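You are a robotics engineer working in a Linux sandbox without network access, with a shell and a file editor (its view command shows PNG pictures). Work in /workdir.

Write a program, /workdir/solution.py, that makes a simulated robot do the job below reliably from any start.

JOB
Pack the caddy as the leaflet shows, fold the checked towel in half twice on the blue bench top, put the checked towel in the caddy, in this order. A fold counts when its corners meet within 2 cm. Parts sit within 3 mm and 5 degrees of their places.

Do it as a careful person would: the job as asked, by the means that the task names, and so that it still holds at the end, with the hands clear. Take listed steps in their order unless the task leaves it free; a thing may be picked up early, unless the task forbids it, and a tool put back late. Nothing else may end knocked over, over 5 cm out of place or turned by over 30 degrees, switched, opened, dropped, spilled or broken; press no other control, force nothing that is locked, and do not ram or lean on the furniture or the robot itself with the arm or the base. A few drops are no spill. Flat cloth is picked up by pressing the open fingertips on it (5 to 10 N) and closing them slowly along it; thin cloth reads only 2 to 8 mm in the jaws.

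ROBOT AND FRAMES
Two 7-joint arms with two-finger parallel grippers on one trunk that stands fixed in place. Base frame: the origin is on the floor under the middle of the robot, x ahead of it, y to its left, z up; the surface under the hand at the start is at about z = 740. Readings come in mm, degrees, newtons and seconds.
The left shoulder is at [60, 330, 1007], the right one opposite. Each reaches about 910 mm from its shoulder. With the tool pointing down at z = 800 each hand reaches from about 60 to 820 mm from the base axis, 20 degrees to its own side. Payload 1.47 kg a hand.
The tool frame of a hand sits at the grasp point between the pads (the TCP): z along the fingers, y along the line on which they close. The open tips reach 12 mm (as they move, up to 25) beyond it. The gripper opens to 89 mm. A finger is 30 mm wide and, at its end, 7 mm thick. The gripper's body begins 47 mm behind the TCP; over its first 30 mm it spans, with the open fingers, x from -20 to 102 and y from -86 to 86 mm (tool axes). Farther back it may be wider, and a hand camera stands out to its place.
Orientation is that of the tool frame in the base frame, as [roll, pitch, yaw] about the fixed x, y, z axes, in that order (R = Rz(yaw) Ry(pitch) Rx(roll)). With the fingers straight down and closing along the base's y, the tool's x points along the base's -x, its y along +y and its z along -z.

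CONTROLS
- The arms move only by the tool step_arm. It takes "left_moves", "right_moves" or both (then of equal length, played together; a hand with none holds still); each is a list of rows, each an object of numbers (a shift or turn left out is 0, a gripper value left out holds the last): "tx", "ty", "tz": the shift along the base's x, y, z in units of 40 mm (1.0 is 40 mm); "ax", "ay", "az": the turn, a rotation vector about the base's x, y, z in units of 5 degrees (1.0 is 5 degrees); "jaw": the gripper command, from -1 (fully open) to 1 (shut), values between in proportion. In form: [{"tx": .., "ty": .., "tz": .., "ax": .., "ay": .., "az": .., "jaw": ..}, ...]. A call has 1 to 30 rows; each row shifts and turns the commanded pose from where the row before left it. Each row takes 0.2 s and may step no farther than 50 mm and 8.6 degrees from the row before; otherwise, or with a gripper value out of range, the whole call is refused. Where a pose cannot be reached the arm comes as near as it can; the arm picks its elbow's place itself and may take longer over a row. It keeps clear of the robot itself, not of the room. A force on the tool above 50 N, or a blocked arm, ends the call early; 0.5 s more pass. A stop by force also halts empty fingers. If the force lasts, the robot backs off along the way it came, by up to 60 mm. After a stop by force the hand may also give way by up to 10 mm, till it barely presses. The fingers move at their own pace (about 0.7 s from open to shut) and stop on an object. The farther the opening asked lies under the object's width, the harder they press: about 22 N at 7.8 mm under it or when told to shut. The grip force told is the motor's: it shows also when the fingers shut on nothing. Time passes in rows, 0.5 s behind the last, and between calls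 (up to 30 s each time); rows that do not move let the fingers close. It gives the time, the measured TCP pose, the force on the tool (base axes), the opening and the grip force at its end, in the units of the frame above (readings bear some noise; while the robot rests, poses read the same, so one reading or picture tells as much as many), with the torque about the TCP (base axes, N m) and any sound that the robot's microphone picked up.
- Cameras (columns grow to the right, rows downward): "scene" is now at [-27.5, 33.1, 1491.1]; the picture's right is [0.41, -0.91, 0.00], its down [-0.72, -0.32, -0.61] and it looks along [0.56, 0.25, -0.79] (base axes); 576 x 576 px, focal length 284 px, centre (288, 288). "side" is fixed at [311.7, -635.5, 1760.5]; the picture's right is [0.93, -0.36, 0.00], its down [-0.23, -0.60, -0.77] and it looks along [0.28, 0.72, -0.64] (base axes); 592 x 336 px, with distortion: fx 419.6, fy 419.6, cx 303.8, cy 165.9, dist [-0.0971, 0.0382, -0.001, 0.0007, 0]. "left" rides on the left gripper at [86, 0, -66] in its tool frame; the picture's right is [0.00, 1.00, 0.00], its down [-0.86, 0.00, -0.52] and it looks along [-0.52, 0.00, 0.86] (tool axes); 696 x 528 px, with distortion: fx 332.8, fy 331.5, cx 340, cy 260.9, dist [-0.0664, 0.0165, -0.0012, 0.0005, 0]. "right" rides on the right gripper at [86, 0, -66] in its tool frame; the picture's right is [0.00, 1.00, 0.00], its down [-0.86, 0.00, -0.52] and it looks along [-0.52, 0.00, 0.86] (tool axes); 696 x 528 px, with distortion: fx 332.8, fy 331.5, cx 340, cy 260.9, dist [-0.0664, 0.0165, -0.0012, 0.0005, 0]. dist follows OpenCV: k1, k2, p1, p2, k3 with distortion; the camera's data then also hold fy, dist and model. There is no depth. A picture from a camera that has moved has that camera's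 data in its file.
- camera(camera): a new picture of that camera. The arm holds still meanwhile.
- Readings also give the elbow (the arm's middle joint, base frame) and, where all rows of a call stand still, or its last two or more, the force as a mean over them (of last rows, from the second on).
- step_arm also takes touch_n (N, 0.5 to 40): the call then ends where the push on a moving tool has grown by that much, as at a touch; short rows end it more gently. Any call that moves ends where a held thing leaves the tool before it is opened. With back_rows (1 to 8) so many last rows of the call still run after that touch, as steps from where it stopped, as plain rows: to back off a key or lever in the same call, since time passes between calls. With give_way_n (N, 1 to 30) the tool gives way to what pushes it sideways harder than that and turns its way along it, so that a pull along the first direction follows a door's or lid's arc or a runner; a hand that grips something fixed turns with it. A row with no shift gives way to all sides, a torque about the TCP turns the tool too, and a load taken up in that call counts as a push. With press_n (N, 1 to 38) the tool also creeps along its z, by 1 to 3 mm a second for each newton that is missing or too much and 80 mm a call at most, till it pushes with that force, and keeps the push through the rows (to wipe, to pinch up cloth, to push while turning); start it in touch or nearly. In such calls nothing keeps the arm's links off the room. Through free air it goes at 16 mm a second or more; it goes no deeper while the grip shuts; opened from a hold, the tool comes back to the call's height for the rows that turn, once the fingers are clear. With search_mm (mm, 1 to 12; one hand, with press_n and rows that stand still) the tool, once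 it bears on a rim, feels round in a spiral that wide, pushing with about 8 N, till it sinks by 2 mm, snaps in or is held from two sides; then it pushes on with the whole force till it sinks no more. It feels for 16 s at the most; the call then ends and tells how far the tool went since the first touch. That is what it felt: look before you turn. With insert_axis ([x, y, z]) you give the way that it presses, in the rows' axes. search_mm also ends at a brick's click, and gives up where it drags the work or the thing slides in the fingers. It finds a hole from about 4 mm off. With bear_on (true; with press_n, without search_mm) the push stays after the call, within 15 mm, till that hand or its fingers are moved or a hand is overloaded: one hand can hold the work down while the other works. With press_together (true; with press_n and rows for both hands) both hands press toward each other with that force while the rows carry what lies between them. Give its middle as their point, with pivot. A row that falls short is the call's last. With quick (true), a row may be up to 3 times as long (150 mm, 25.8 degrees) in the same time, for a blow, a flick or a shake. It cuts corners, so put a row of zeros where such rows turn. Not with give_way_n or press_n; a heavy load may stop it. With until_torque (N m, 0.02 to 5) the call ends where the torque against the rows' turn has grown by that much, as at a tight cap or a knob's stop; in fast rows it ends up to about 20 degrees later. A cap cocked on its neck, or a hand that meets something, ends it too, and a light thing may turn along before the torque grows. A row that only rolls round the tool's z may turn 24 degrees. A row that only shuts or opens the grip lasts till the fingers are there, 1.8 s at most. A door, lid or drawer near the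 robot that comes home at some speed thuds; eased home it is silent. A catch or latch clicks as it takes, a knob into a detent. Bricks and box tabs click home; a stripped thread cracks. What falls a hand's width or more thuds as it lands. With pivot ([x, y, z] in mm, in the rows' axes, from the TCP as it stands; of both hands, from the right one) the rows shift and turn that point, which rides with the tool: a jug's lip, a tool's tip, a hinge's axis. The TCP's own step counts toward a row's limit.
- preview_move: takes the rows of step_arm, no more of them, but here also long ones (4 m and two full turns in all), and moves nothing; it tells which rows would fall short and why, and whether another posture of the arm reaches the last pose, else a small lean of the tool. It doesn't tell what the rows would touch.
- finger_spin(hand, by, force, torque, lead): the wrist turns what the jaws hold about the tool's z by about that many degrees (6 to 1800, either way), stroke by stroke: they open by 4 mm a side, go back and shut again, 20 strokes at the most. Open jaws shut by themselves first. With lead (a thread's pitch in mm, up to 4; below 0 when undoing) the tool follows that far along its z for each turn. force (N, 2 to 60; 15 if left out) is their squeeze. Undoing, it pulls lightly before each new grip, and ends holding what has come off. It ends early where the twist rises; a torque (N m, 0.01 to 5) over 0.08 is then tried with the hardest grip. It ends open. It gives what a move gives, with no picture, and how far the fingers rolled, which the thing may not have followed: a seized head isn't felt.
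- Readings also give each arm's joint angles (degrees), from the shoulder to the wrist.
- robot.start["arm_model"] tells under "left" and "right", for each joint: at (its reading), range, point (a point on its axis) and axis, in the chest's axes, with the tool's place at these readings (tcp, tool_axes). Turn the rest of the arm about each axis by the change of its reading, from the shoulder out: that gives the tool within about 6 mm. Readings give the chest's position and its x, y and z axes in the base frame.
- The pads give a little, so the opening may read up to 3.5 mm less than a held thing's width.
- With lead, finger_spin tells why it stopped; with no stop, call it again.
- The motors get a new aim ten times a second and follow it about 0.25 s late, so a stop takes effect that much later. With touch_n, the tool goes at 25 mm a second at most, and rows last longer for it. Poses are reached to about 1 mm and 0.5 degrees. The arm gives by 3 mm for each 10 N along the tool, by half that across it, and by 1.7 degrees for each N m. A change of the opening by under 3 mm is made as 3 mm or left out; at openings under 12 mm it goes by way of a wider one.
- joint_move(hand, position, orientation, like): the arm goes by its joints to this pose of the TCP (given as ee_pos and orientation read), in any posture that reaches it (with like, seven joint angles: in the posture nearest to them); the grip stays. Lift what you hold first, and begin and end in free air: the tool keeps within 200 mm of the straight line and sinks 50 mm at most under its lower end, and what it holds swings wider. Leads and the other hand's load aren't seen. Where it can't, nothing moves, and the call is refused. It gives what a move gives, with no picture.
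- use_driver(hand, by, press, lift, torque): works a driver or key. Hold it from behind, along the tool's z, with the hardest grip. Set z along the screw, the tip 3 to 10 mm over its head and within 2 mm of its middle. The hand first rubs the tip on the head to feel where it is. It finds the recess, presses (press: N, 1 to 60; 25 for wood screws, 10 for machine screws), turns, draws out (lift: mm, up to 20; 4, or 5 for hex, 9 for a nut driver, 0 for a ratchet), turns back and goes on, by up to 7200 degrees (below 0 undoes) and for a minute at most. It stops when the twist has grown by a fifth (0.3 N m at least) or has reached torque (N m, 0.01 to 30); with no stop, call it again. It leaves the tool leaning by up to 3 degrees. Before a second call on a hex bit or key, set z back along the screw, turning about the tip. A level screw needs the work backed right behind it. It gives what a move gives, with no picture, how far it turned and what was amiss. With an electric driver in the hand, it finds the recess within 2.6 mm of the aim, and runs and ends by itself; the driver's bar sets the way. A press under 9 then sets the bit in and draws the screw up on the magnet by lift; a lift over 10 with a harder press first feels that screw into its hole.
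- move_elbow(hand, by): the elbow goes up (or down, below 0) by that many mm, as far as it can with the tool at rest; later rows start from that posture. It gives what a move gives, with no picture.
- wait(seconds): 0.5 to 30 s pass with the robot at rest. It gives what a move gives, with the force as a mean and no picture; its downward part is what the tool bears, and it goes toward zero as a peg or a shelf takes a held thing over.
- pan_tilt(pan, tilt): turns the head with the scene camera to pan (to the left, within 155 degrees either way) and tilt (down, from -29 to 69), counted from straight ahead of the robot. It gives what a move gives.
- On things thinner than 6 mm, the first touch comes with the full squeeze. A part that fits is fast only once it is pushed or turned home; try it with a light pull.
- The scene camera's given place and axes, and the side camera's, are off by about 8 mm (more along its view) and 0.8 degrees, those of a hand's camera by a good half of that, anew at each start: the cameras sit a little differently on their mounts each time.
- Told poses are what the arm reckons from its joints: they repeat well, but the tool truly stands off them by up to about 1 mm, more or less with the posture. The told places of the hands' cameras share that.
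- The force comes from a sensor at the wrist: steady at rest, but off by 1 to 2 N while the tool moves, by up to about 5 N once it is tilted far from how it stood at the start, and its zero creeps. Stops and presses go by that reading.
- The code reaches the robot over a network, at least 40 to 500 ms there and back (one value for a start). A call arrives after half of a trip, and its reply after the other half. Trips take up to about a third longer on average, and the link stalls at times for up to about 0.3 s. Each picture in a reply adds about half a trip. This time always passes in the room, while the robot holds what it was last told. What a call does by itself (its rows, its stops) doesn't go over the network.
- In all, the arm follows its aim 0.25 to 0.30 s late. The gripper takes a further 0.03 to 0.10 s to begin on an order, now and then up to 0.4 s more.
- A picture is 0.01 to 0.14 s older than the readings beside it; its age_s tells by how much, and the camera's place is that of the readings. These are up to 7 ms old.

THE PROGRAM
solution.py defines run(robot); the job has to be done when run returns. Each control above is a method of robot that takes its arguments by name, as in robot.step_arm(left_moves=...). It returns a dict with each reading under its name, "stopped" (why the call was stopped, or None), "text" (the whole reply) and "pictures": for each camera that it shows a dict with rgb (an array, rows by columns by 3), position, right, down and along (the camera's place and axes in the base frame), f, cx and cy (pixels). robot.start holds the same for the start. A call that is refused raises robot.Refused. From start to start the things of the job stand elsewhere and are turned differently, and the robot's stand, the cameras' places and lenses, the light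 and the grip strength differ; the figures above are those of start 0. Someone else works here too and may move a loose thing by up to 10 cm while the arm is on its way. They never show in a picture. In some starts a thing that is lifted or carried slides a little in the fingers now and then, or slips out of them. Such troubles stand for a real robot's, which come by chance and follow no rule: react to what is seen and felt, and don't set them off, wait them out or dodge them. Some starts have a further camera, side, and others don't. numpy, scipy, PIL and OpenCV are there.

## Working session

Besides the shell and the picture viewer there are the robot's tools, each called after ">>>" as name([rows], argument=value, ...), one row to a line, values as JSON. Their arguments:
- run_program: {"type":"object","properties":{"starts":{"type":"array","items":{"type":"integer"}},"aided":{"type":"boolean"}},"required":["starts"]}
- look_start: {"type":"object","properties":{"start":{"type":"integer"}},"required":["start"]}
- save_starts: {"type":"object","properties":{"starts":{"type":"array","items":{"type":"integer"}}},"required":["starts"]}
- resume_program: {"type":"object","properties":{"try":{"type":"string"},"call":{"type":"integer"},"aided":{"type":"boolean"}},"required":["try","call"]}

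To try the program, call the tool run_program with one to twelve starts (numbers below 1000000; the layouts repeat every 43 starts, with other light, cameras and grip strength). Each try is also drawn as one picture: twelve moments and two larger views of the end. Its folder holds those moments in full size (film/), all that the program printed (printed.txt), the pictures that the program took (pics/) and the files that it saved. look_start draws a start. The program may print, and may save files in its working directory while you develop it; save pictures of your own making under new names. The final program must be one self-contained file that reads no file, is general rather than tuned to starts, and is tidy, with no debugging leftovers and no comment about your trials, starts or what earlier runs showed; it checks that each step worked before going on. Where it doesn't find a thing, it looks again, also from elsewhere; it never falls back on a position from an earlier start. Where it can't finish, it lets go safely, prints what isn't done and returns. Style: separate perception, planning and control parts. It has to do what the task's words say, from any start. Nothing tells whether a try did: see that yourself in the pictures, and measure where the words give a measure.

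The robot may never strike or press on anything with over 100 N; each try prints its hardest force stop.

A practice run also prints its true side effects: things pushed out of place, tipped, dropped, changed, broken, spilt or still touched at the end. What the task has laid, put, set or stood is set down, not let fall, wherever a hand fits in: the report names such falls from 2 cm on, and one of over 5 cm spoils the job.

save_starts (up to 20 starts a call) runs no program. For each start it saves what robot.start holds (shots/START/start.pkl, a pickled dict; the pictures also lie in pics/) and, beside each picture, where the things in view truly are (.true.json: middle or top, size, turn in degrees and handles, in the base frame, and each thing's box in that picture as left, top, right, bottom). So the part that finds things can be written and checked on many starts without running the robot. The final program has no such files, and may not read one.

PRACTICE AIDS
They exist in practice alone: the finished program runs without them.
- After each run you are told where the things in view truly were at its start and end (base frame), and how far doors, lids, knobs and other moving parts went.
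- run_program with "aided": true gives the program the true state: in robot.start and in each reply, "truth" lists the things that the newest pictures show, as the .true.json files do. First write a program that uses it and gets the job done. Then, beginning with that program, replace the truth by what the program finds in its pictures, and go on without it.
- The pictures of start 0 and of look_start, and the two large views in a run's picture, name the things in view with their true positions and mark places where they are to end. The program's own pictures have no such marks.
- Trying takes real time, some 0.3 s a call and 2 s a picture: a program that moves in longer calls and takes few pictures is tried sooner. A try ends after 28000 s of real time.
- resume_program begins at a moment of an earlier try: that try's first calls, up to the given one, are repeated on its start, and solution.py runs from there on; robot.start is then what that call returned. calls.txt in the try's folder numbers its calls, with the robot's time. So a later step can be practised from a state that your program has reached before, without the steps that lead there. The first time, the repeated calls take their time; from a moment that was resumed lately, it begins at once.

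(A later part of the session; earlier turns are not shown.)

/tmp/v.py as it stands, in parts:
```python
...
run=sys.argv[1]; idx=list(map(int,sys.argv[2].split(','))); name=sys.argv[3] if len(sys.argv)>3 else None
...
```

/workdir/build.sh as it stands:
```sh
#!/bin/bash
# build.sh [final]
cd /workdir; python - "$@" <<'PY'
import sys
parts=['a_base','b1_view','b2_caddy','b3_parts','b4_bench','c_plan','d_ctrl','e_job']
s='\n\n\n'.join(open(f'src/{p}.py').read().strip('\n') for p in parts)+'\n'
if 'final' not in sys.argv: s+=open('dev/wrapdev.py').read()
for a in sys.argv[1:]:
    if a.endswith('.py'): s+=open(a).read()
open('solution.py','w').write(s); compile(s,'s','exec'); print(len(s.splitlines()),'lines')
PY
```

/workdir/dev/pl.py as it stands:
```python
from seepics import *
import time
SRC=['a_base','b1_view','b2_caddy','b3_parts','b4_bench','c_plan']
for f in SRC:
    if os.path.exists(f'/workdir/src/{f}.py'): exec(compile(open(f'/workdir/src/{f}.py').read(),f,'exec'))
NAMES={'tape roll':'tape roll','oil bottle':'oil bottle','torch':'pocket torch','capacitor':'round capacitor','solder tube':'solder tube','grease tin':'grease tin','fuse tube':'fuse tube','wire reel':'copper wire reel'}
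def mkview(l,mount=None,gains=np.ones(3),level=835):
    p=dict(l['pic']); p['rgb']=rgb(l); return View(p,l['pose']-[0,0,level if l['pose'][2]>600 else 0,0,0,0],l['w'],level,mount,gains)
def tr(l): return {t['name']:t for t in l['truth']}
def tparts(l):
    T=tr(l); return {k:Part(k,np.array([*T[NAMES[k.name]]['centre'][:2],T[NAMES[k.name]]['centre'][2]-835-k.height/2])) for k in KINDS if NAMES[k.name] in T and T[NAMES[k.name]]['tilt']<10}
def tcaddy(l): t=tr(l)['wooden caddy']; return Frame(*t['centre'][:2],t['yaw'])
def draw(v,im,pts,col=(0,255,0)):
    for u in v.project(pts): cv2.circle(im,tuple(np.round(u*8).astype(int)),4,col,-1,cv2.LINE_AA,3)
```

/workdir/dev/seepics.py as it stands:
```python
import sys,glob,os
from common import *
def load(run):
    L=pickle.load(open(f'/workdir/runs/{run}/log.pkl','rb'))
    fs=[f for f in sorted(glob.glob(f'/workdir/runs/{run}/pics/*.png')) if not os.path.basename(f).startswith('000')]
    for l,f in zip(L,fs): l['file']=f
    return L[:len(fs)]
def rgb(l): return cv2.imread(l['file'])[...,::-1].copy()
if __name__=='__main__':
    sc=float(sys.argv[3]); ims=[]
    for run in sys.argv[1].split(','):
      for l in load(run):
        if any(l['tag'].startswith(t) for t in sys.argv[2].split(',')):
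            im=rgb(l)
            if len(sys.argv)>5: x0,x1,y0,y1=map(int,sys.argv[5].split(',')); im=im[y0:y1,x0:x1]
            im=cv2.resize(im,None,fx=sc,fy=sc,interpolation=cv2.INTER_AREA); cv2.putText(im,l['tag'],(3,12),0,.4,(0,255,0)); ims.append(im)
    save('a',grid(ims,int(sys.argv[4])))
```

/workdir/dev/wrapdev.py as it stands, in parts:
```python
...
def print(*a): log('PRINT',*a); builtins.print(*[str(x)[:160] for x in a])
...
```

```bash
cd /workdir; ./build.sh; cat dev/spread.py; cat dev/v.py
```

```text
1876 lines
from pl import *
import sys
for f in sorted(sum((glob.glob(f'/workdir/runs/{a}') for a in sys.argv[1:]),[])):
    run=f.split('/')[-1]; L=load(run); s=''; c0=None
    for i,l in enumerate(L):
        if not l['truth']: continue
        T=tr(l)
        if l['tag'] in('fold_once','fold_again','slide','put_in_caddy','check_in_tray') and 'checked towel' in T:
            t=T['checked towel']; c=np.array(t['own_corners'])
            d=np.linalg.norm(c[:,None]-c,axis=-1)
            if d.max()>400: continue
            s+=' %s:%s'%(l['tag'][:1]+l['tag'][5:6],('%d'%d.max() if d.max()<150 else '%d/%d'%(d[0,1],d[2,3])))
            if l['tag']=='check_in_tray': s+=' top %d '%(t['top_z']-843)+str(tcaddy(l).to_local(c).round().astype(int).tolist())
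    print(run,s)
import sys
from pl import *
run=sys.argv[1]; idx=list(map(int,sys.argv[2].split(','))); name=sys.argv[3] if len(sys.argv)>3 else None
L=load(run); ims=[]
for i in idx:
    l=L[i]; im=rgb(l)
    if name:
        for t in l['truth'] or []:
            if name in t['name']: print(i,l['tag'],l['pose'].round(1),t['name'],np.round(np.array(t['centre'])-[0,0,835],1),t.get('tilt'),{k:v for k,v in t.items() if k not in('name','centre','tilt','box','size','yaw')})
    sc=float(sys.argv[4]) if len(sys.argv)>4 else .7
    im=cv2.resize(im,None,fx=sc,fy=sc,interpolation=cv2.INTER_AREA); cv2.putText(im,'%d %s'%(i,l['tag']),(3,12),0,.4,(0,255,0)); ims.append(im)
save('a',grid(ims,int(sys.argv[5]) if len(sys.argv)>5 else 3))
```

>>> run_program(starts=[40,47,71,0,5,18], aided=true)

```text
start 40: the program ran to its end; ended at 478 s after 212 calls; force stops 0; side effects: none; picture: runs/049_start40/film.png
truly, at the start (base frame, mm): wooden caddy middle [416.0, 641.0, 861.0], turned -15.0 degrees; oil bottle middle [414.0, -105.0, 890.0], turned -77.0 degrees; tape roll middle [729.0, 288.0, 844.0], turned -168.0 degrees; round capacitor middle [684.0, 89.0, 869.0], turned 12.0 degrees; pocket torch middle [693.0, 164.0, 890.0], turned 63.0 degrees; grease tin middle [522.0, 381.0, 858.0], turned 80.0 degrees; solder tube middle [611.0, -6.0, 872.0], turned 8.0 degrees; copper wire reel middle [536.0, -54.0, 860.0], turned -179.0 degrees; fuse tube middle [524.0, 44.0, 862.0], turned 78.0 degrees; checked towel middle [331.0, 139.0, 836.0], its own corners [[180.0, -31.0, 836.0], [459.0, -46.0, 836.0], [474.0, 307.0, 836.0], [205.0, 325.0, 836.0]], 99% lying open; blue bench top top [585.0, 345.0, 835.0], turned -90.0 degrees; caddy top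 [401.0, 585.0, 843.0], turned -15.0 degrees
truly, at the end (base frame, mm): wooden caddy middle [416.0, 641.0, 861.0], turned -15.0 degrees; oil bottle middle [358.0, 788.0, 898.0], turned -15.0 degrees; tape roll middle [420.0, 771.0, 874.0], turned -119.0 degrees; round capacitor middle [480.0, 755.0, 877.0], turned 59.0 degrees; pocket torch middle [539.0, 739.0, 898.0], turned 120.0 degrees; grease tin middle [343.0, 728.0, 866.0], turned 132.0 degrees; solder tube middle [404.0, 711.0, 880.0], turned 107.0 degrees; copper wire reel middle [463.0, 696.0, 868.0], turned -148.0 degrees; fuse tube middle [524.0, 679.0, 870.0], turned 146.0 degrees; checked towel middle [400.0, 579.0, 846.0], its own corners [[471.0, 499.0, 848.0], [473.0, 498.0, 846.0], [476.0, 504.0, 846.0], [476.0, 505.0, 844.0]], 27% lying open; blue bench top top [585.0, 345.0, 835.0], turned -90.0 degrees; caddy top [401.0, 585.0, 843.0], turned -15.0 degrees; open fan base middle [540.0, -540.0, 775.0], turned -90.0 degrees; run capacitor middle [480.0, -328.0, 749.0], turned -82.0 degrees
Packing the tape roll: stopped in row 8 (left hand): the held thing left the tool; the commanded pose is now the measured one.
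Packing the oil bottle: stopped in row 5 (left hand): the held thing left the tool; the commanded pose is now the measured one.
Packing the grease tin: stopped in row 5 (left hand): the held thing left the tool; the commanded pose is now the measured one.
The job is done.

start 47: the program ran to its end; ended at 541 s after 212 calls; force stops 0; side effects: none; picture: runs/049_start47/film.png
truly, at the start (base frame, mm): wooden caddy middle [476.0, 703.0, 861.0], turned -179.0 degrees; oil bottle middle [714.0, 80.0, 890.0], turned -10.0 degrees; tape roll middle [780.0, 359.0, 844.0], turned 69.0 degrees; round capacitor middle [736.0, 212.0, 869.0], turned 43.0 degrees; pocket torch middle [591.0, 428.0, 890.0], turned -106.0 degrees; grease tin middle [688.0, 464.0, 858.0], turned 16.0 degrees; solder tube middle [649.0, 10.0, 872.0], turned 116.0 degrees; copper wire reel middle [641.0, 207.0, 860.0], turned -60.0 degrees; fuse tube middle [448.0, 93.0, 862.0], turned 25.0 degrees; checked towel middle [404.0, 313.0, 836.0], its own corners [[307.0, 108.0, 836.0], [579.0, 171.0, 836.0], [494.0, 515.0, 836.0], [230.0, 457.0, 836.0]], 100% lying open; blue bench top top [635.0, 495.0, 835.0], turned -90.0 degrees; caddy top [474.0, 761.0, 843.0], turned -179.0 degrees
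truly, at the end (base frame, mm): wooden caddy middle [475.0, 702.0, 861.0], turned -179.0 degrees; oil bottle middle [572.0, 579.0, 898.0], turned 37.0 degrees; tape roll middle [509.0, 577.0, 874.0], turned 95.0 degrees; round capacitor middle [446.0, 575.0, 877.0], turned -164.0 degrees; pocket torch middle [385.0, 574.0, 898.0], turned -80.0 degrees; grease tin middle [571.0, 640.0, 866.0], turned 159.0 degrees; solder tube middle [506.0, 637.0, 880.0], turned 151.0 degrees; copper wire reel middle [444.0, 637.0, 868.0], turned 6.0 degrees; fuse tube middle [382.0, 634.0, 870.0], turned 110.0 degrees; checked towel middle [480.0, 756.0, 846.0], its own corners [[565.0, 698.0, 849.0], [571.0, 699.0, 847.0], [572.0, 702.0, 845.0], [572.0, 703.0, 844.0]], 26% lying open; blue bench top top [635.0, 495.0, 835.0], turned -90.0 degrees; caddy top [474.0, 760.0, 843.0], turned -179.0 degrees; caddy leaflet middle [761.0, 739.0, 968.0], turned -100.0 degrees
Packing the grease tin: stopped in row 10 (left hand): the held thing left the tool; the commanded pose is now the measured one.
Packing the wire reel: stopped in row 5 (left hand): the held thing left the tool; the commanded pose is now the measured one.
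The job is done.

start 71: the program ran to its end; ended at 337 s after 146 calls; force stops 0; side effects: none; picture: runs/049_start71/film.png
truly, at the start (base frame, mm): wooden caddy middle [450.0, 768.0, 861.0], turned 16.0 degrees; oil bottle middle [562.0, 64.0, 890.0], turned 10.0 degrees; tape roll middle [727.0, 357.0, 844.0], turned -135.0 degrees; round capacitor middle [834.0, 382.0, 869.0], turned -100.0 degrees; pocket torch middle [587.0, 545.0, 890.0], turned -90.0 degrees; grease tin middle [637.0, 466.0, 858.0], turned -18.0 degrees; solder tube middle [507.0, -10.0, 872.0], turned 52.0 degrees; copper wire reel middle [605.0, 352.0, 860.0], turned -172.0 degrees; fuse tube middle [667.0, 135.0, 862.0], turned 172.0 degrees; checked towel middle [384.0, 288.0, 836.0], its own corners [[251.0, 104.0, 836.0], [530.0, 117.0, 836.0], [508.0, 471.0, 836.0], [239.0, 461.0, 836.0]], 99% lying open; blue bench top top [635.0, 495.0, 835.0], turned -90.0 degrees; caddy top [466.0, 712.0, 843.0], turned 16.0 degrees
truly, at the end (base frame, mm): wooden caddy middle [454.0, 763.0, 861.0], turned 16.0 degrees; oil bottle middle [329.0, 858.0, 898.0], turned 94.0 degrees; tape roll middle [389.0, 876.0, 874.0], turned -47.0 degrees; round capacitor middle [449.0, 893.0, 877.0], turned -69.0 degrees; pocket torch middle [510.0, 910.0, 898.0], turned -57.0 degrees; grease tin middle [346.0, 798.0, 866.0], turned 47.0 degrees; solder tube middle [407.0, 816.0, 880.0], turned -176.0 degrees; copper wire reel middle [467.0, 834.0, 868.0], turned -150.0 degrees; fuse tube middle [527.0, 852.0, 870.0], turned -122.0 degrees; checked towel middle [312.0, 97.0, 837.0], its own corners [[304.0, -73.0, 801.0], [385.0, -74.0, 817.0], [398.0, 275.0,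 836.0], [397.0, 251.0, 836.0]], 55% lying open; caddy top [470.0, 707.0, 843.0], turned 16.0 degrees
Giving up: the folded towel measures [171. 357.] mm instead of [140. 360.].
Not done: the first fold, the second fold, putting the towel in the caddy.

start 0: the program ran to its end; ended at 1794 s after 1011 calls; force stops 2, the hardest at 60 N; side effects: cd towel on the floor; picture: runs/049_start0/film.png
truly, at the start (base frame, mm): wooden caddy middle [438.0, 597.0, 861.0], turned -180.0 degrees; oil bottle middle [617.0, 10.0, 890.0], turned -10.0 degrees; tape roll middle [710.0, 315.0, 844.0], turned -61.0 degrees; round capacitor middle [709.0, 208.0, 869.0], turned -133.0 degrees; pocket torch middle [694.0, 541.0, 890.0], turned -88.0 degrees; grease tin middle [648.0, 406.0, 858.0], turned 0.0 degrees; solder tube middle [659.0, -53.0, 872.0], turned 126.0 degrees; copper wire reel middle [522.0, 12.0, 860.0], turned -94.0 degrees; fuse tube middle [788.0, 86.0, 862.0], turned 18.0 degrees; checked towel middle [461.0, 245.0, 836.0], its own corners [[321.0, 66.0, 836.0], [600.0, 68.0, 836.0], [594.0, 422.0, 836.0], [324.0, 423.0, 836.0]], 99% lying open; blue bench top top [685.0, 445.0, 835.0], turned -90.0 degrees; caddy top [438.0, 655.0, 843.0], turned -180.0 degrees
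truly, at the end (base frame, mm): wooden caddy middle [403.0, 75.0, 861.0], turned -161.0 degrees; oil bottle middle [532.0, -12.0, 898.0], turned 53.0 degrees; tape roll middle [472.0, -33.0, 874.0], turned -96.0 degrees; round capacitor middle [373.0, -166.0, 754.0], turned -67.0 degrees; pocket torch middle [428.0, 484.0, 853.0], turned 138.0 degrees; grease tin middle [511.0, 224.0, 858.0], turned -23.0 degrees; solder tube middle [509.0, 33.0, 870.0], turned 157.0 degrees; copper wire reel middle [517.0, 222.0, 907.0], turned 158.0 degrees; fuse tube middle [546.0, 199.0, 862.0], turned -79.0 degrees; checked towel middle [599.0, -132.0, 16.0], its own corners [[565.0, -72.0, 1.0], [567.0, -135.0, 1.0], [560.0, -270.0, 3.0], [529.0, -130.0, 1.0]], 30% lying open; blue bench top top [685.0, 445.0, 835.0], turned -90.0 degrees; caddy top [383.0, 130.0, 843.0], turned -161.0 degrees
pacitor: it did not go into its seat.
Packing the capacitor: it did not go into its seat.
Packing the capacitor: it did not go into its seat.
Packing the capacitor: it did not go into its seat.
Packing the solder tube: it did not go into its seat.
Packing the solder tube: the fingers did not close on it.
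Packing the solder tube: it did not go into its seat.
Packing the grease tin: it did not go into its seat.
Packing the grease tin: the fingers met something on their way down.
Packing the grease tin: the fingers met something on their way down.
Packing the grease tin: the fingers met something on their way down.
Packing the grease tin: the fingers met something on their way down.
Packing the grease tin: the fingers met something on their way down.
Packing the fuse tube: the left hand did not get to its pose.
Packing the wire reel: it did not go into its seat.
Packing the wire reel: it did not go into its seat.
Packing the wire reel: it did not go into its seat.
Packing the wire reel: it did not go into its seat.
Packing the wire reel: it did not go into its seat.
Packing the wire reel: it slipped out.
The oil bottle is nowhere to be seen.
Packing the torch: the fingers did not come down on it.
Packing the torch: the fingers did not come down on it.
Packing the torch: the fingers did not come down on it.
Packing the torch: the fingers did not come down on it.
Packing the torch: the fingers did not come down on it.
Packing the torch: the fingers did not come down on it.
Packing the solder tube: there is no way to move it.
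Packing the solder tube: the left hand did not get to its pose.
Packing the solder tube: the left hand did not get to its pose.
Packing the solder tube: the left hand did not get to its pose.
Packing the grease tin: the fingers met something on their way down.
Packing the grease tin: the fingers met something on their way down.
Packing the grease tin: the fingers met something on their way down.
Packing the grease tin: the fingers met something on their way down.
Packing the grease tin: the fingers met something on their way down.
Packing the grease tin: the fingers met something on their way down.
The fuse tube is nowhere to be seen.
Packing the wire reel: the left hand did not get to its pose.
The wire reel is nowhere to be seen.
Giving up: the right hand did not get to its pose.
Not done: packing the tape roll, packing the oil bottle, packing the torch, packing the capacitor, packing the solder tube, packing the grease tin, packing the

start 5: the program ran to its end; ended at 455 s after 179 calls; force stops 0; side effects: none; picture: runs/049_start5/film.png
truly, at the start (base frame, mm): wooden caddy middle [405.0, 749.0, 861.0], turned 14.0 degrees; oil bottle middle [744.0, 275.0, 890.0], turned -87.0 degrees; tape roll middle [623.0, 186.0, 844.0], turned 106.0 degrees; round capacitor middle [525.0, 15.0, 869.0], turned -35.0 degrees; pocket torch middle [653.0, 513.0, 890.0], turned 49.0 degrees; grease tin middle [688.0, 359.0, 858.0], turned -22.0 degrees; solder tube middle [569.0, 289.0, 872.0], turned -117.0 degrees; copper wire reel middle [435.0, 45.0, 860.0], turned 14.0 degrees; fuse tube middle [605.0, 67.0, 862.0], turned -65.0 degrees; checked towel middle [329.0, 306.0, 836.0], its own corners [[190.0, 127.0, 836.0], [469.0, 130.0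, 836.0], [460.0, 484.0, 836.0], [191.0, 484.0, 836.0]], 99% lying open; blue bench top top [585.0, 495.0, 835.0], turned -90.0 degrees; caddy top [419.0, 693.0, 843.0], turned 14.0 degrees
truly, at the end (base frame, mm): wooden caddy middle [405.0, 749.0, 861.0], turned 14.0 degrees; oil bottle middle [284.0, 848.0, 898.0], turned -15.0 degrees; tape roll middle [346.0, 865.0, 874.0], turned -178.0 degrees; round capacitor middle [406.0, 878.0, 877.0], turned 157.0 degrees; pocket torch middle [466.0, 894.0, 898.0], turned 36.0 degrees; grease tin middle [298.0, 789.0, 866.0], turned 58.0 degrees; solder tube middle [361.0, 804.0, 880.0], turned -14.0 degrees; copper wire reel middle [420.0, 819.0, 868.0], turned 100.0 degrees; fuse tube middle [480.0, 834.0, 870.0], turned 32.0 degrees; checked towel middle [412.0, 695.0, 846.0], its own corners [[315.0, 732.0, 849.0], [312.0, 733.0, 847.0], [310.0, 732.0, 846.0], [309.0, 731.0, 844.0]], 27% lying open; blue bench top top [585.0, 495.0, 835.0], turned -90.0 degrees; caddy top [419.0, 693.0, 843.0], turned 14.0 degrees; open fan base middle [540.0, -390.0, 775.0], turned -90.0 degrees; caddy leaflet middle [706.0, 775.0, 968.0], turned -90.0 degrees
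The job is done.

start 18: the program ran to its end; ended at 506 s after 213 calls; force stops 0; side effects: none; picture: runs/049_start18/film.png
truly, at the start (base frame, mm): wooden caddy middle [343.0, 681.0, 861.0], turned 8.0 degrees; oil bottle middle [757.0, 406.0, 890.0], turned -26.0 degrees; tape roll middle [662.0, 218.0, 844.0], turned -93.0 degrees; round capacitor middle [634.0, 54.0, 869.0], turned -108.0 degrees; pocket torch middle [756.0, 475.0, 890.0], turned 48.0 degrees; grease tin middle [575.0, 444.0, 858.0], turned 21.0 degrees; solder tube middle [724.0, 162.0, 872.0], turned -112.0 degrees; copper wire reel middle [489.0, 26.0, 860.0], turned 6.0 degrees; fuse tube middle [554.0, 246.0, 862.0], turned 130.0 degrees; checked towel middle [336.0, 270.0, 836.0], its own corners [[197.0, 91.0, 836.0], [476.0, 94.0, 836.0], [467.0, 448.0, 836.0], [198.0, 448.0, 836.0]], 99% lying open; blue bench top top [585.0, 495.0, 835.0], turned -90.0 degrees; caddy top [351.0, 623.0, 843.0], turned 8.0 degrees
truly, at the end (base frame, mm): wooden caddy middle [343.0, 677.0, 861.0], turned 8.0 degrees; oil bottle middle [233.0, 788.0, 898.0], turned 25.0 degrees; tape roll middle [297.0, 798.0, 874.0], turned -39.0 degrees; round capacitor middle [358.0, 806.0, 877.0], turned -32.0 degrees; pocket torch middle [420.0, 814.0, 898.0], turned 79.0 degrees; grease tin middle [240.0, 729.0, 866.0], turned 88.0 degrees; solder tube middle [305.0, 737.0, 880.0], turned -32.0 degrees; copper wire reel middle [365.0, 745.0, 868.0], turned 58.0 degrees; fuse tube middle [428.0, 754.0, 870.0], turned -161.0 degrees; checked towel middle [343.0, 621.0, 846.0], its own corners [[248.0, 666.0, 849.0], [246.0, 669.0, 847.0], [246.0, 668.0, 846.0], [246.0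, 668.0, 844.0]], 27% lying open; blue bench top top [585.0, 495.0, 835.0], turned -90.0 degrees; caddy top [351.0, 619.0, 843.0], turned 8.0 degrees; open fan base middle [540.0, -390.0, 775.0], turned -90.0 degrees
Packing the oil bottle: stopped in row 5 (left hand): the held thing left the tool; the commanded pose is now the measured one.
Packing the oil bottle: stopped in row 12 (left hand): the held thing left the tool; the commanded pose is now the measured one.
The job is done.
```

```bash
cd /workdir; grep -v '^ *[0-9.]* *\. ' runs/049_start0/log.txt | cut -c1-220 | sed -n 1,110p
```

```text
  13.0 PIC 0 survey
  15.7 PIC 1 survey
  18.1 PIC 2 survey
  19.9 PIC 3 survey
  19.9    find_leaflet (0.96 F(813.0,575.0,18.0))
  19.9    outline_caddy (0.64 F(438.0,606.0,0.0))
  19.9    fit_caddy (F(437.1,565.6,0.2) 12.04 [-0.0, 0.0, -0.0, -2.0, 4.5, -0.0] 0.25)
  19.9    fit_caddy (F(436.3,603.0,180.6) 6.09 [0.0, -0.0, 0.0, -0.0, -0.1, 0.0] 0.97)
  24.8 PIC 4 calibrate
  28.2 PIC 5 calibrate
  31.7 PIC 6 calibrate
  31.7    fit_caddy (F(437.8,597.0,180.4) -1.73 [5.8, 2.4, 7.8, 0.1, -0.1, 0.2] 0.92)
  31.7    fit_caddy (F(437.9,597.0,180.4) -1.76 [5.8, 2.3, 7.8, 0.0, -0.1, 0.3] 0.79)
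  31.7    find_bench_corner [276.3, -98.3]
  31.7    search_part (1.17 tape@[710.1, 315.9, 0.0])
  31.7    search_part (0.76 oil @[618.1, 10.4, 0.0])
  31.7    search_part (1.00 torc@[693.3, 542.2, 0.0])
  31.7    search_part (0.73 sold@[658.3, -51.8, 0.0])
  31.7    search_part (0.89 grea@[647.8, 407.4, 0.0])
  31.7    search_part (0.86 fuse@[787.8, 86.4, 0.0])
  31.7    search_part (1.00 wire@[523.3, 12.4, 0.0])
  31.7    search_part (1.12 capa@[708.8, 207.9, 0.0])
  31.7 > transfer ((tape@[710.1, 315.9, 0.0] [710.1, 315.9, 24.4, -1.2, 0.0, 0.0] [468.8, 471.1, 30.0] 19.04 0))
  38.5 PIC 7 approach
  38.5 > follow_parts ((.))
  38.5    refine_part (1.06 tape@[710.8, 314.9, 0.0])
  38.5    refine_part (0.78 capa@[710.6, 208.9, 0.0])
  38.5    refine_part (1.06 tape@[710.8, 314.9, 0.0])
  38.5 > take (tape@[710.8, 314.9, 0.0] [710.8, 314.9, 24.4, -1.2, 0.0, 0.0])
  43.7 > seat (19.04)
  48.0 PIC 8 sight_caddy
  48.0    fit_caddy (F(437.2,596.0,180.4) -1.23 [] 0.71)
  54.3    seat True
  57.0 PIC 9 transfer
  57.0    fit_caddy (F(437.2,596.3,180.3) -1.14 [] 0.78)
  57.0 > note_packed ((.) (tape roll))
  57.0    refine_part (0.97 tape@[467.7, 469.9, 30.0])
  57.0    refine_part (0.46 tape@[476.0, 475.7, 52.0])
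  57.0 > transfer ((oil @[618.1, 10.4, 0.0] [618.1, 10.4, 68.4, -29.8, 0.0, 0.0] [532.0, 470.8, 8.0] 16.61 0))
  61.4 PIC 10 approach
  61.4 > follow_parts ((.))
  61.4    refine_part (0.76 oil @[616.1, 10.9, 0.0])
  61.4    refine_part (0.91 sold@[659.3, -52.3, 0.0])
  61.4    refine_part (0.76 oil @[616.1, 10.9, 0.0])
  61.4 > take (oil @[616.1, 10.9, 0.0] [616.1, 10.9, 68.4, -29.8, 0.0, 0.0])
  68.8 > seat (16.61)
  73.0 PIC 11 sight_caddy
  73.0    fit_caddy (F(437.1,596.1,180.5) -1.15 [] 0.66)
  73.0    outline_caddy (0.21 F(425.2,632.3,189.3))
  73.0    fit_caddy (F(419.6,637.8,189.9) -12.36 [] 0.07)
  78.5    seat True
  81.6 PIC 12 transfer
  81.6    fit_caddy (F(436.9,596.3,180.4) -0.94 [] 0.65)
  81.6    outline_caddy (0.35 F(440.1,596.1,180.5))
  81.6    fit_caddy (F(436.9,596.3,180.4) -0.96 [] 0.67)
  81.6 > note_packed ((.) (oil bottle))
  81.6    refine_part (0.60 oil @[532.4, 469.7, 8.0])
  81.6    refine_part (0.41 oil @[539.9, 472.9, 30.0])
  81.6 > transfer ((torc@[693.3, 542.2, 0.0] [693.3, 542.2, 72.7, 18.5, 0.0, 0.0] [343.7, 469.5, 8.0] 26.19 0))
  83.8 PIC 13 approach
  83.8 > follow_parts ((.))
  83.8    refine_part (0.81 torc@[695.1, 541.2, 0.0])
  83.8    refine_part (0.84 grea@[648.8, 407.2, 0.0])
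  83.8    refine_part (0.81 torc@[695.1, 541.2, 0.0])
  83.8 > take (torc@[695.1, 541.2, 0.0] [695.1, 541.2, 72.7, 18.5, 0.0, 0.0])
  92.2 > seat (26.19)
  97.5 PIC 14 sight_caddy
  97.5    fit_caddy (F(437.2,596.9,180.3) -1.49 [] 0.85)
 118.7 PIC 15 sight_caddy
 118.7    fit_caddy (F(437.5,597.0,180.3) -1.61 [] 0.82)
 139.2    seat False
 139.2 > set_down ([375.9, -17.8, 72.9, -47.8, -0.3, 0.0])
 144.7 PRINT Packing the torch: it did not go into its seat.
 148.8 > search_for (torch [380.5, -14.3, 83.1])
 150.6 PIC 16 search_for
 153.2 PIC 17 search_for
 153.2    fit_caddy (F(437.5,597.0,180.3) 0.00 [] 0.00)
 153.2    outline_caddy (0.03 F(533.5,492.0,186.3))
 153.2    fit_caddy (F(472.3,525.5,207.4) -0.00 [] 0.03)
 153.2 > note_packed ((. .) (torch))
 153.2    refine_part (0.00 torc@[344.1, 470.4, 8.0])
 153.2    refine_part (0.00 torc@[344.1, 470.4, 30.0])
 153.2    search_part (0.87 torc@[376.1, -4.6, 0.0])
 153.2    search_part (0.41 torc@[508.2, 21.1, 20.0] ax[-0.71, -0.71, 0.0])
 153.2    search_for True
 153.2 > transfer ((torc@[376.1, -4.6, 0.0] [376.1, -4.6, 72.7, -46.6, 0.0, 0.0] [344.1, 470.4, 8.0] 26.29 0))
 156.8 PIC 18 approach
 156.8 > follow_parts ((.))
 156.8    refine_part (0.76 wire@[522.3, 10.7, 0.0])
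 156.8    refine_part (0.90 torc@[372.1, -0.8, 0.0])
 156.8    refine_part (0.90 torc@[372.1, -0.8, 0.0])
 156.8 > take (torc@[372.1, -0.8, 0.0] [372.1, -0.8, 72.7, -46.6, 0.0, 0.0])
 164.4 > seat (26.29)
 168.8 PIC 19 sight_caddy
 168.8    fit_caddy (F(434.9,599.1,182.7) -0.25 [] 0.03)
 168.8    outline_caddy (0.07 F(545.5,576.0,207.3))
 168.8    fit_caddy (F(545.5,576.0,207.3) 0.00 [] 0.00)
 170.3 PIC 20 sight_caddy
 170.3    fit_caddy (F(440.9,598.5,180.3) -1.33 [] 0.04)
 170.3    outline_caddy (0.08 F(566.5,564.0,207.3))
 170.3    fit_caddy (F(566.4,564.0,207.3) 0.00 [] 0.03)
 170.3    seat False
 170.3 > set_down ([376.3, -18.3, 73.4, -47.8, 0.3, 0.0])
 173.8 PRINT Packing the torch: stopped in row 14 (left hand): the held thing left the tool; the commanded pose is now the measured one.
 176.3 > search_for (torch [368.4, 95.9, 114.3])
 178.0 PIC 21 search_for
 180.6 PIC 22 search_for
 180.6    fit_caddy (F(437.5,597.0,180.3) 0.00 [] 0.00)
 180.6    outline_caddy (0.05 F(353.5,600.0,198.3))
 180.6    fit_caddy (F(347.6,612.7,207.6) 0.00 [] 0.03)
```

View /workdir/runs/049_start0/film.png

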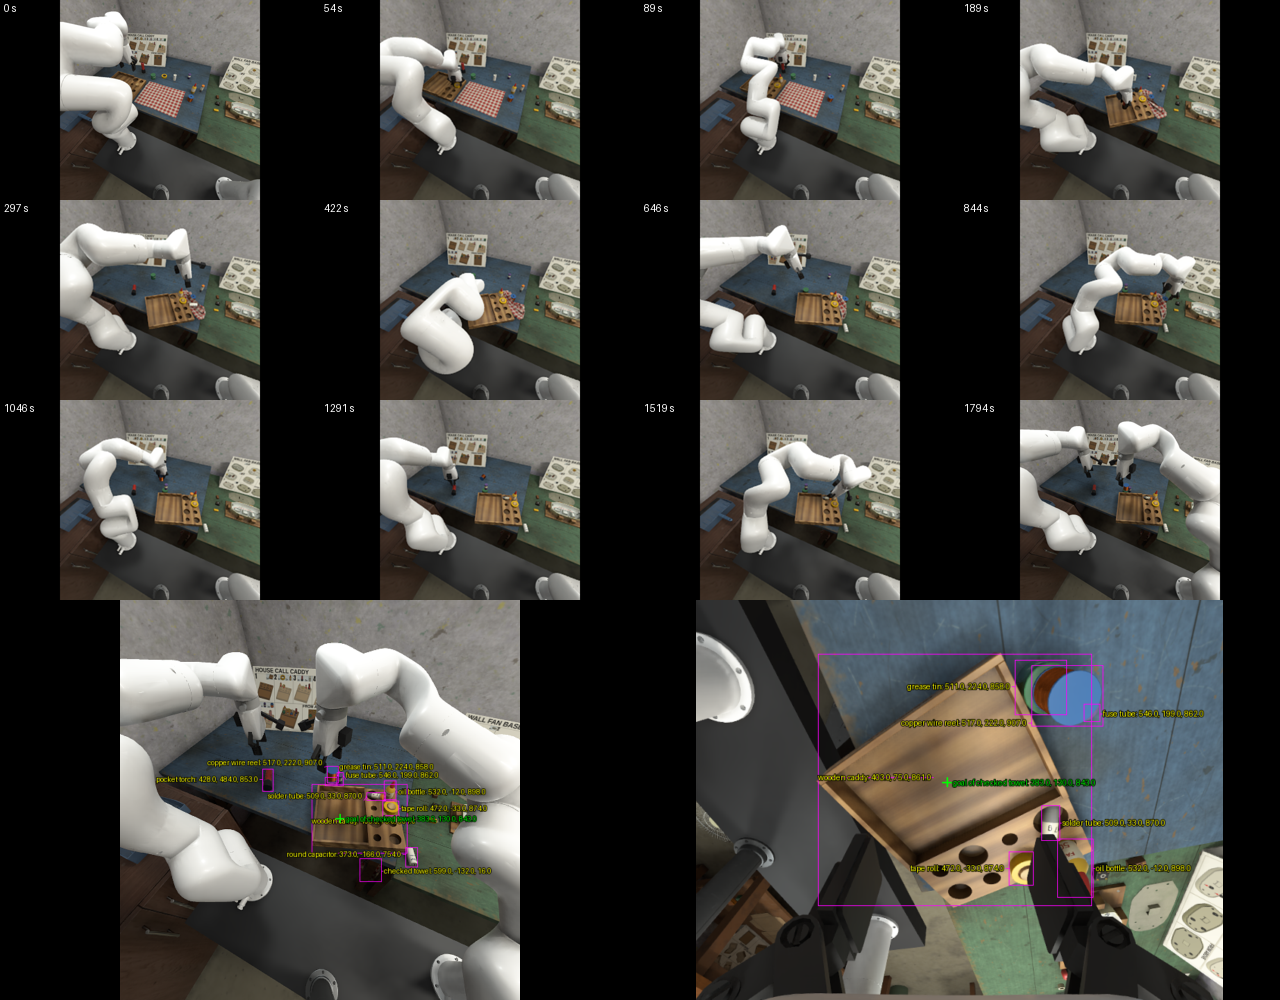

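```bash
cd /workdir; awk '$1>=83 && $1<=150' runs/049_start0/log.txt | cut -c1-250 | sed 's/ q \[.*\] E \[[^]]*\]//' ; cd dev; ./py v.py 049_start0 13,14,15,16 torch 0.7 2
```

```text
  83.8    . l 5 [693.5, 541.1, 157.8, 18.2, -0.3, 0.1] F [0.0, 0.1, 0.3] w 46.0 0.1 
  83.8 PIC 13 approach
  83.8 > follow_parts ((.))
  83.8    refine_part (0.81 torc@[695.1, 541.2, 0.0])
  83.8    refine_part (0.84 grea@[648.8, 407.2, 0.0])
  83.8    refine_part (0.81 torc@[695.1, 541.2, 0.0])
  83.8 > take (torc@[695.1, 541.2, 0.0] [695.1, 541.2, 72.7, 18.5, 0.0, 0.0])
  85.1    . l 1 [694.6, 542.1, 148.3, 18.7, 0.2, 0.1] F [0.0, 0.3, -0.3] w 45.6 0.0 
  89.0    . l 16 ('touch_n', 6) [695.0, 539.9, 72.5, 18.7, 0.2, 0.1] F [0.0, 0.0, 0.2] w 45.6 0.0 
  92.2    . l 8 [694.6, 540.6, 72.9, 18.4, -0.3, 0.0] F [0.0, -0.1, 0.2] w 27.6 20.8 
  92.2 > seat (26.19)
  97.5    . l 22 [343.4, 469.0, 137.1, 26.1, -0.1, -0.1] F [0.0, -0.2, -1.1] w 27.2 22.0 
  97.5 PIC 14 sight_caddy
  97.5    fit_caddy (F(437.2,596.9,180.3) -1.49 [] 0.85)
  98.5    . l 1 [345.0, 470.6, 136.7, 26.4, 0.5, -0.3] F [-1.6, -2.1, 12.8] w 27.2 21.9 
  99.5    . l 22 ('touch_n', 3) [344.5, 470.6, 136.7, 26.5, -0.2, -0.1] F [-0.3, -0.3, 0.3] w 27.6 22.0 stopped in row 2 (left hand): the force on the tool changed by as much as was asked; the c
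 116.8    . l 3 ('press_n', 10) ('search_mm', 6) ('insert_axis', [0, 0, -1]) [339.1, 469.9, 133.8, 27.1, -0.0, -0.3] F [1.3, -1.9, 6.1] w 27.6 21.6 
 117.8    . l 2 [340.0, 469.5, 133.7, 27.1, 0.2, 0.0] F [1.0, -0.1, 6.1] w 27.6 21.3 
 118.7    . l 1 [341.4, 469.4, 133.5, 26.6, -0.8, 0.2] F [0.0, 0.8, 0.2] w 27.6 21.5 
 118.7 PIC 15 sight_caddy
 118.7    fit_caddy (F(437.5,597.0,180.3) -1.61 [] 0.82)
 119.7    . l 1 [344.9, 470.8, 133.1, 26.1, -0.2, 0.1] F [-2.2, -0.8, 9.1] w 27.6 22.1 
 120.8    . l 21 ('touch_n', 3) [344.9, 470.7, 133.1, 26.1, -0.5, 0.1] F [-0.4, -0.1, 0.1] w 27.6 21.9 stopped in row 2 (left hand): the force on the tool changed by as much as was asked; the c
 138.1    . l 3 ('press_n', 10) ('search_mm', 9) ('insert_axis', [0, 0, -1]) [339.2, 469.3, 130.0, 26.7, 0.2, -0.6] F [1.6, -1.6, 7.6] w 27.6 21.5 
 139.2    . l 2 [339.5, 468.9, 130.0, 26.7, 0.1, -0.3] F [0.6, -0.4, 6.5] w 27.6 21.9 
 139.2    seat False
 139.2 > set_down ([375.9, -17.8, 72.9, -47.8, -0.3, 0.0])
 143.4    . l 18 [379.2, -13.4, 103.7, -47.5, -0.4, 1.4] F [-0.4, 13.4, 18.5] w 28.0 21.9 
 144.7    . l 14 ('touch_n', 3) [379.7, -14.1, 101.0, -47.5, -0.2, 1.6] F [0.0, 0.6, -1.0] w 28.0 21.7 stopped in row 3 (left hand): the force on the tool changed by as much as was asked; the c
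 144.7 PRINT Packing the torch: it did not go into its seat.
 145.8    . l 15 ('touch_n', 3) [380.0, -14.0, 99.3, -47.5, -0.1, 1.7] F [0.3, 0.4, -0.4] w 28.0 21.6 stopped in row 2 (left hand): the force on the tool changed by as much as was asked; the c
 147.3    . l 3 [380.0, -14.0, 99.3, -47.5, -0.1, 1.7] F [0.0, 0.3, 0.1] w 48.0 0.0 
 148.8    . l 4 [380.0, -14.4, 169.9, -47.5, -0.1, 1.7] F [0.4, -0.1, -0.3] w 48.0 0.0 
 148.8 > search_for (torch [380.5, -14.3, 83.1])
13 approach [ 6.935e+02  5.411e+02  1.578e+02  1.820e+01 -3.000e-01  1.000e-01] pocket torch [694. 541.  55.] 0 {'foot_top_z': [835.0, 945.0]}
14 sight_caddy [ 3.434e+02  4.690e+02  1.371e+02  2.610e+01 -1.000e-01 -1.000e-01] pocket torch [344. 470.  63.] 1 {'foot_top_z': [843.0, 954.0]}
15 sight_caddy [ 3.414e+02  4.694e+02  1.335e+02  2.660e+01 -8.000e-01  2.000e-01] pocket torch [343. 470.  63.] 1 {'foot_top_z': [843.0, 954.0]}
16 search_for [ 3.254e+02 -1.500e+00  2.268e+02 -1.180e+01  2.110e+01 -3.000e-01] pocket torch [376.  -5.  63.] 0 {'foot_top_z': [843.0, 953.0]}
```

View /workdir/view/a.png

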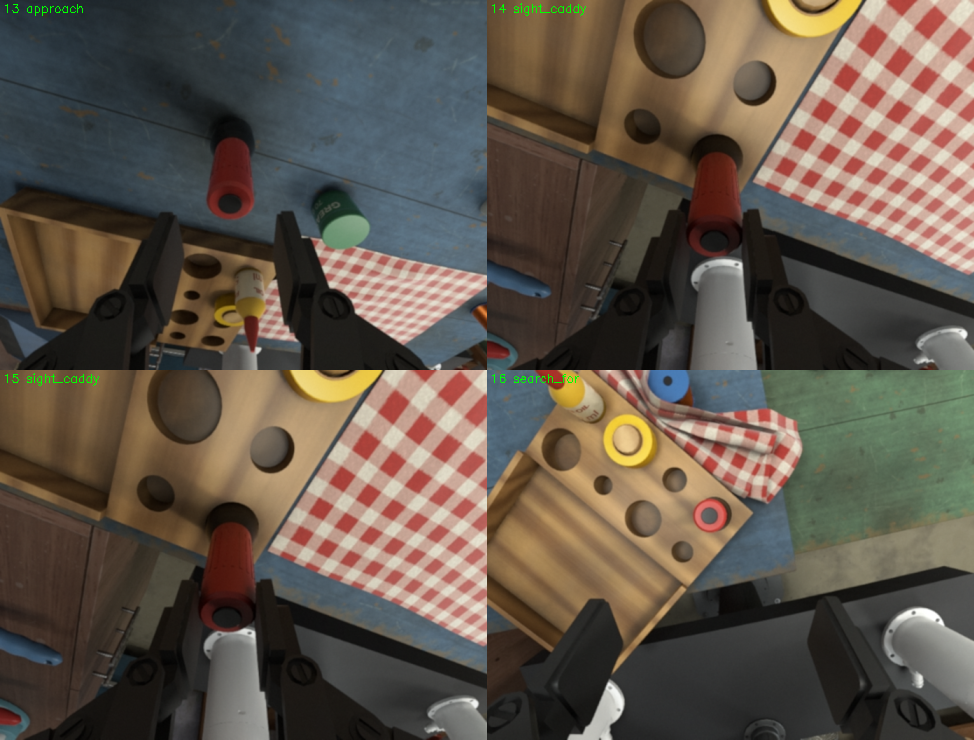

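```bash
cd /workdir; awk '/fold_once/{f=1} f' runs/049_start71/log.txt | cut -c1-250 | sed 's/ q \[.*\] E \[[^]]*\]//' ; cd dev; ./py - <<'E'
from pl import *
L=load('049_start71'); print([(i,l['tag']) for i,l in enumerate(L) if 'fold' in l['tag']])
for l in L[-3:]:
    print(tr(l).get('checked towel',{}).get('own_corners'))
import subprocess
n=len(L); subprocess.run(['./py','v.py','049_start71','%d,%d'%(n-2,n-1),'zzz','0.9','2'])
E
```

```text
 282.3 > fold_once ()
 282.3 > measure_towel ([382.1000061035156, 287.0] 0 1.50)
 286.4    . l 14 [295.4, 287.6, 307.8, -0.6, 21.0, 0.2] F [-0.5, -0.4, -0.6] w 88.8 0.1 
 286.4 PIC 33 fold_once
 286.4    shows_all_round True
 286.4    measure_towel Cloth(F(382.1,287.5,2.9),[279.0, 360.0])
 289.7    . l 12 [375.4, 439.6, 185.0, -87.1, -0.1, -0.6] F [-0.3, -0.9, -0.4] w 52.1 0.1 
 294.1    . r 15 [390.4, 76.3, 225.7, 92.9, -0.2, -0.1] F [0.2, -0.1, 0.2] w 52.1 0.1 
 296.8    . l 6 [374.9, 438.8, 38.4, -87.4, -0.0, 0.2] F [-0.4, -0.8, -0.4] w 52.1 0.0 
 296.8    . r 6 [390.3, 136.1, 38.3, 92.9, 0.2, 0.0] F [0.1, -0.1, 0.2] w 52.1 0.0 
 299.0    . l 12 ('touch_n', 3) [375.5, 438.7, 24.5, -87.4, -0.1, 0.1] F [-0.7, -1.0, 0.6] w 52.1 0.3 stopped in row 8 (left hand): the force on the tool changed by as much as was asked; the c
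 301.2    . r 12 ('touch_n', 3) [390.5, 136.4, 24.5, 92.9, 0.2, 0.0] F [0.1, -0.1, 1.1] w 52.1 0.2 stopped in row 8 (right hand): the force on the tool changed by as much as was asked; the 
 310.9    . l 14 ('press_n', 7) [377.0, 439.5, 26.2, -86.6, -0.3, 0.6] F [-1.3, -0.1, 8.5] w 2.7 5.9 
 310.9    . r 14 ('press_n', 7) [390.7, 137.5, 26.7, 92.9, 0.6, -0.2] F [0.6, 1.2, 6.6] w 2.3 21.6 
 312.1    . l 3 [373.7, 438.2, 49.8, -87.1, 0.1, -0.4] F [-0.2, -0.7, -0.3] w 2.7 6.0 
 312.1    . r 3 [389.8, 134.6, 49.5, 92.8, -0.3, 0.4] F [0.0, 0.1, -0.2] w 2.3 21.6 
 317.2    . l 22 [419.7, 259.0, 184.1, -90.1, 0.1, 0.1] F [-0.1, -1.2, -0.3] w 2.7 5.8 
 317.2    . r 22 [419.3, -43.5, 185.1, 90.0, -0.2, -0.2] F [0.1, 0.2, 0.0] w 2.3 21.7 
 321.2    . l 17 [283.5, 259.1, 32.3, -90.1, 0.1, 0.0] F [-0.2, -1.1, -0.2] w 2.7 6.1 
 321.2    . r 17 [284.0, -44.8, 33.0, 90.0, 0.2, 0.0] F [0.5, 0.3, 0.0] w 2.3 21.9 
 322.6    . l 2 [283.4, 259.1, 33.1, -90.1, 0.1, 0.0] F [-0.4, -1.0, -0.2] w 30.0 0.0 
 322.6    . r 2 [283.9, -44.5, 32.9, 90.0, 0.2, 0.1] F [0.4, -0.2, 0.2] w 29.6 0.0 
 325.9    . l 13 [244.3, 259.5, 174.0, -90.1, 0.1, 0.0] F [-0.5, -0.8, -0.2] w 30.0 0.0 
 325.9    . r 13 [244.1, -44.6, 173.9, 90.0, -0.1, -0.2] F [0.1, -0.2, -0.1] w 29.6 0.0 
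 329.7    . r 16 [330.0, -479.9, 300.2, -19.9, -0.1, 0.3] F [0.5, 0.0, 0.1] w 88.8 0.0 
 329.7 > measure_towel ([401.5, 110.7] 0 4.00)
 332.8    . l 12 [315.9, 111.9, 311.4, -2.3, 20.9, -0.2] F [-0.3, -0.4, -0.5] w 88.8 0.1 
 332.8 PIC 34 fold_once
 332.8    shows_all_round True
 332.8    measure_towel Cloth(F(310.3,99.4,-3.6),[171.0, 357.0])
 332.8 PRINT Giving up: the folded towel measures [171. 357.] mm instead of [140. 360.].
 334.2    . l 3 [315.6, 112.1, 311.4, -2.4, 20.9, -0.3] F [-0.6, -0.5, -0.5] w 88.8 0.0 
 335.1    . l 1 [315.6, 112.1, 311.4, -2.4, 20.9, -0.3] F [-0.5, -0.5, -0.3] w 88.8 0.0 
 336.3    . r 3 [329.6, -479.6, 299.8, -19.9, 0.1, 0.3] F [0.3, -0.3, 0.0] w 88.8 0.0 
 337.2    . r 1 [329.6, -479.6, 299.8, -19.9, 0.1, 0.3] F [0.2, -0.5, 0.2] w 88.8 0.0 
 337.2 PRINT Not done: the first fold, the second fold, putting the towel in the caddy.
[(33, 'fold_once'), (34, 'fold_once')]
[[251.0, 104.0, 836.0], [530.0, 117.0, 836.0], [508.0, 471.0, 836.0], [239.0, 461.0, 836.0]]
[[251.0, 104.0, 836.0], [530.0, 117.0, 836.0], [508.0, 471.0, 836.0], [239.0, 461.0, 836.0]]
[[304.0, -73.0, 801.0], [385.0, -74.0, 817.0], [398.0, 275.0, 836.0], [397.0, 251.0, 836.0]]
```

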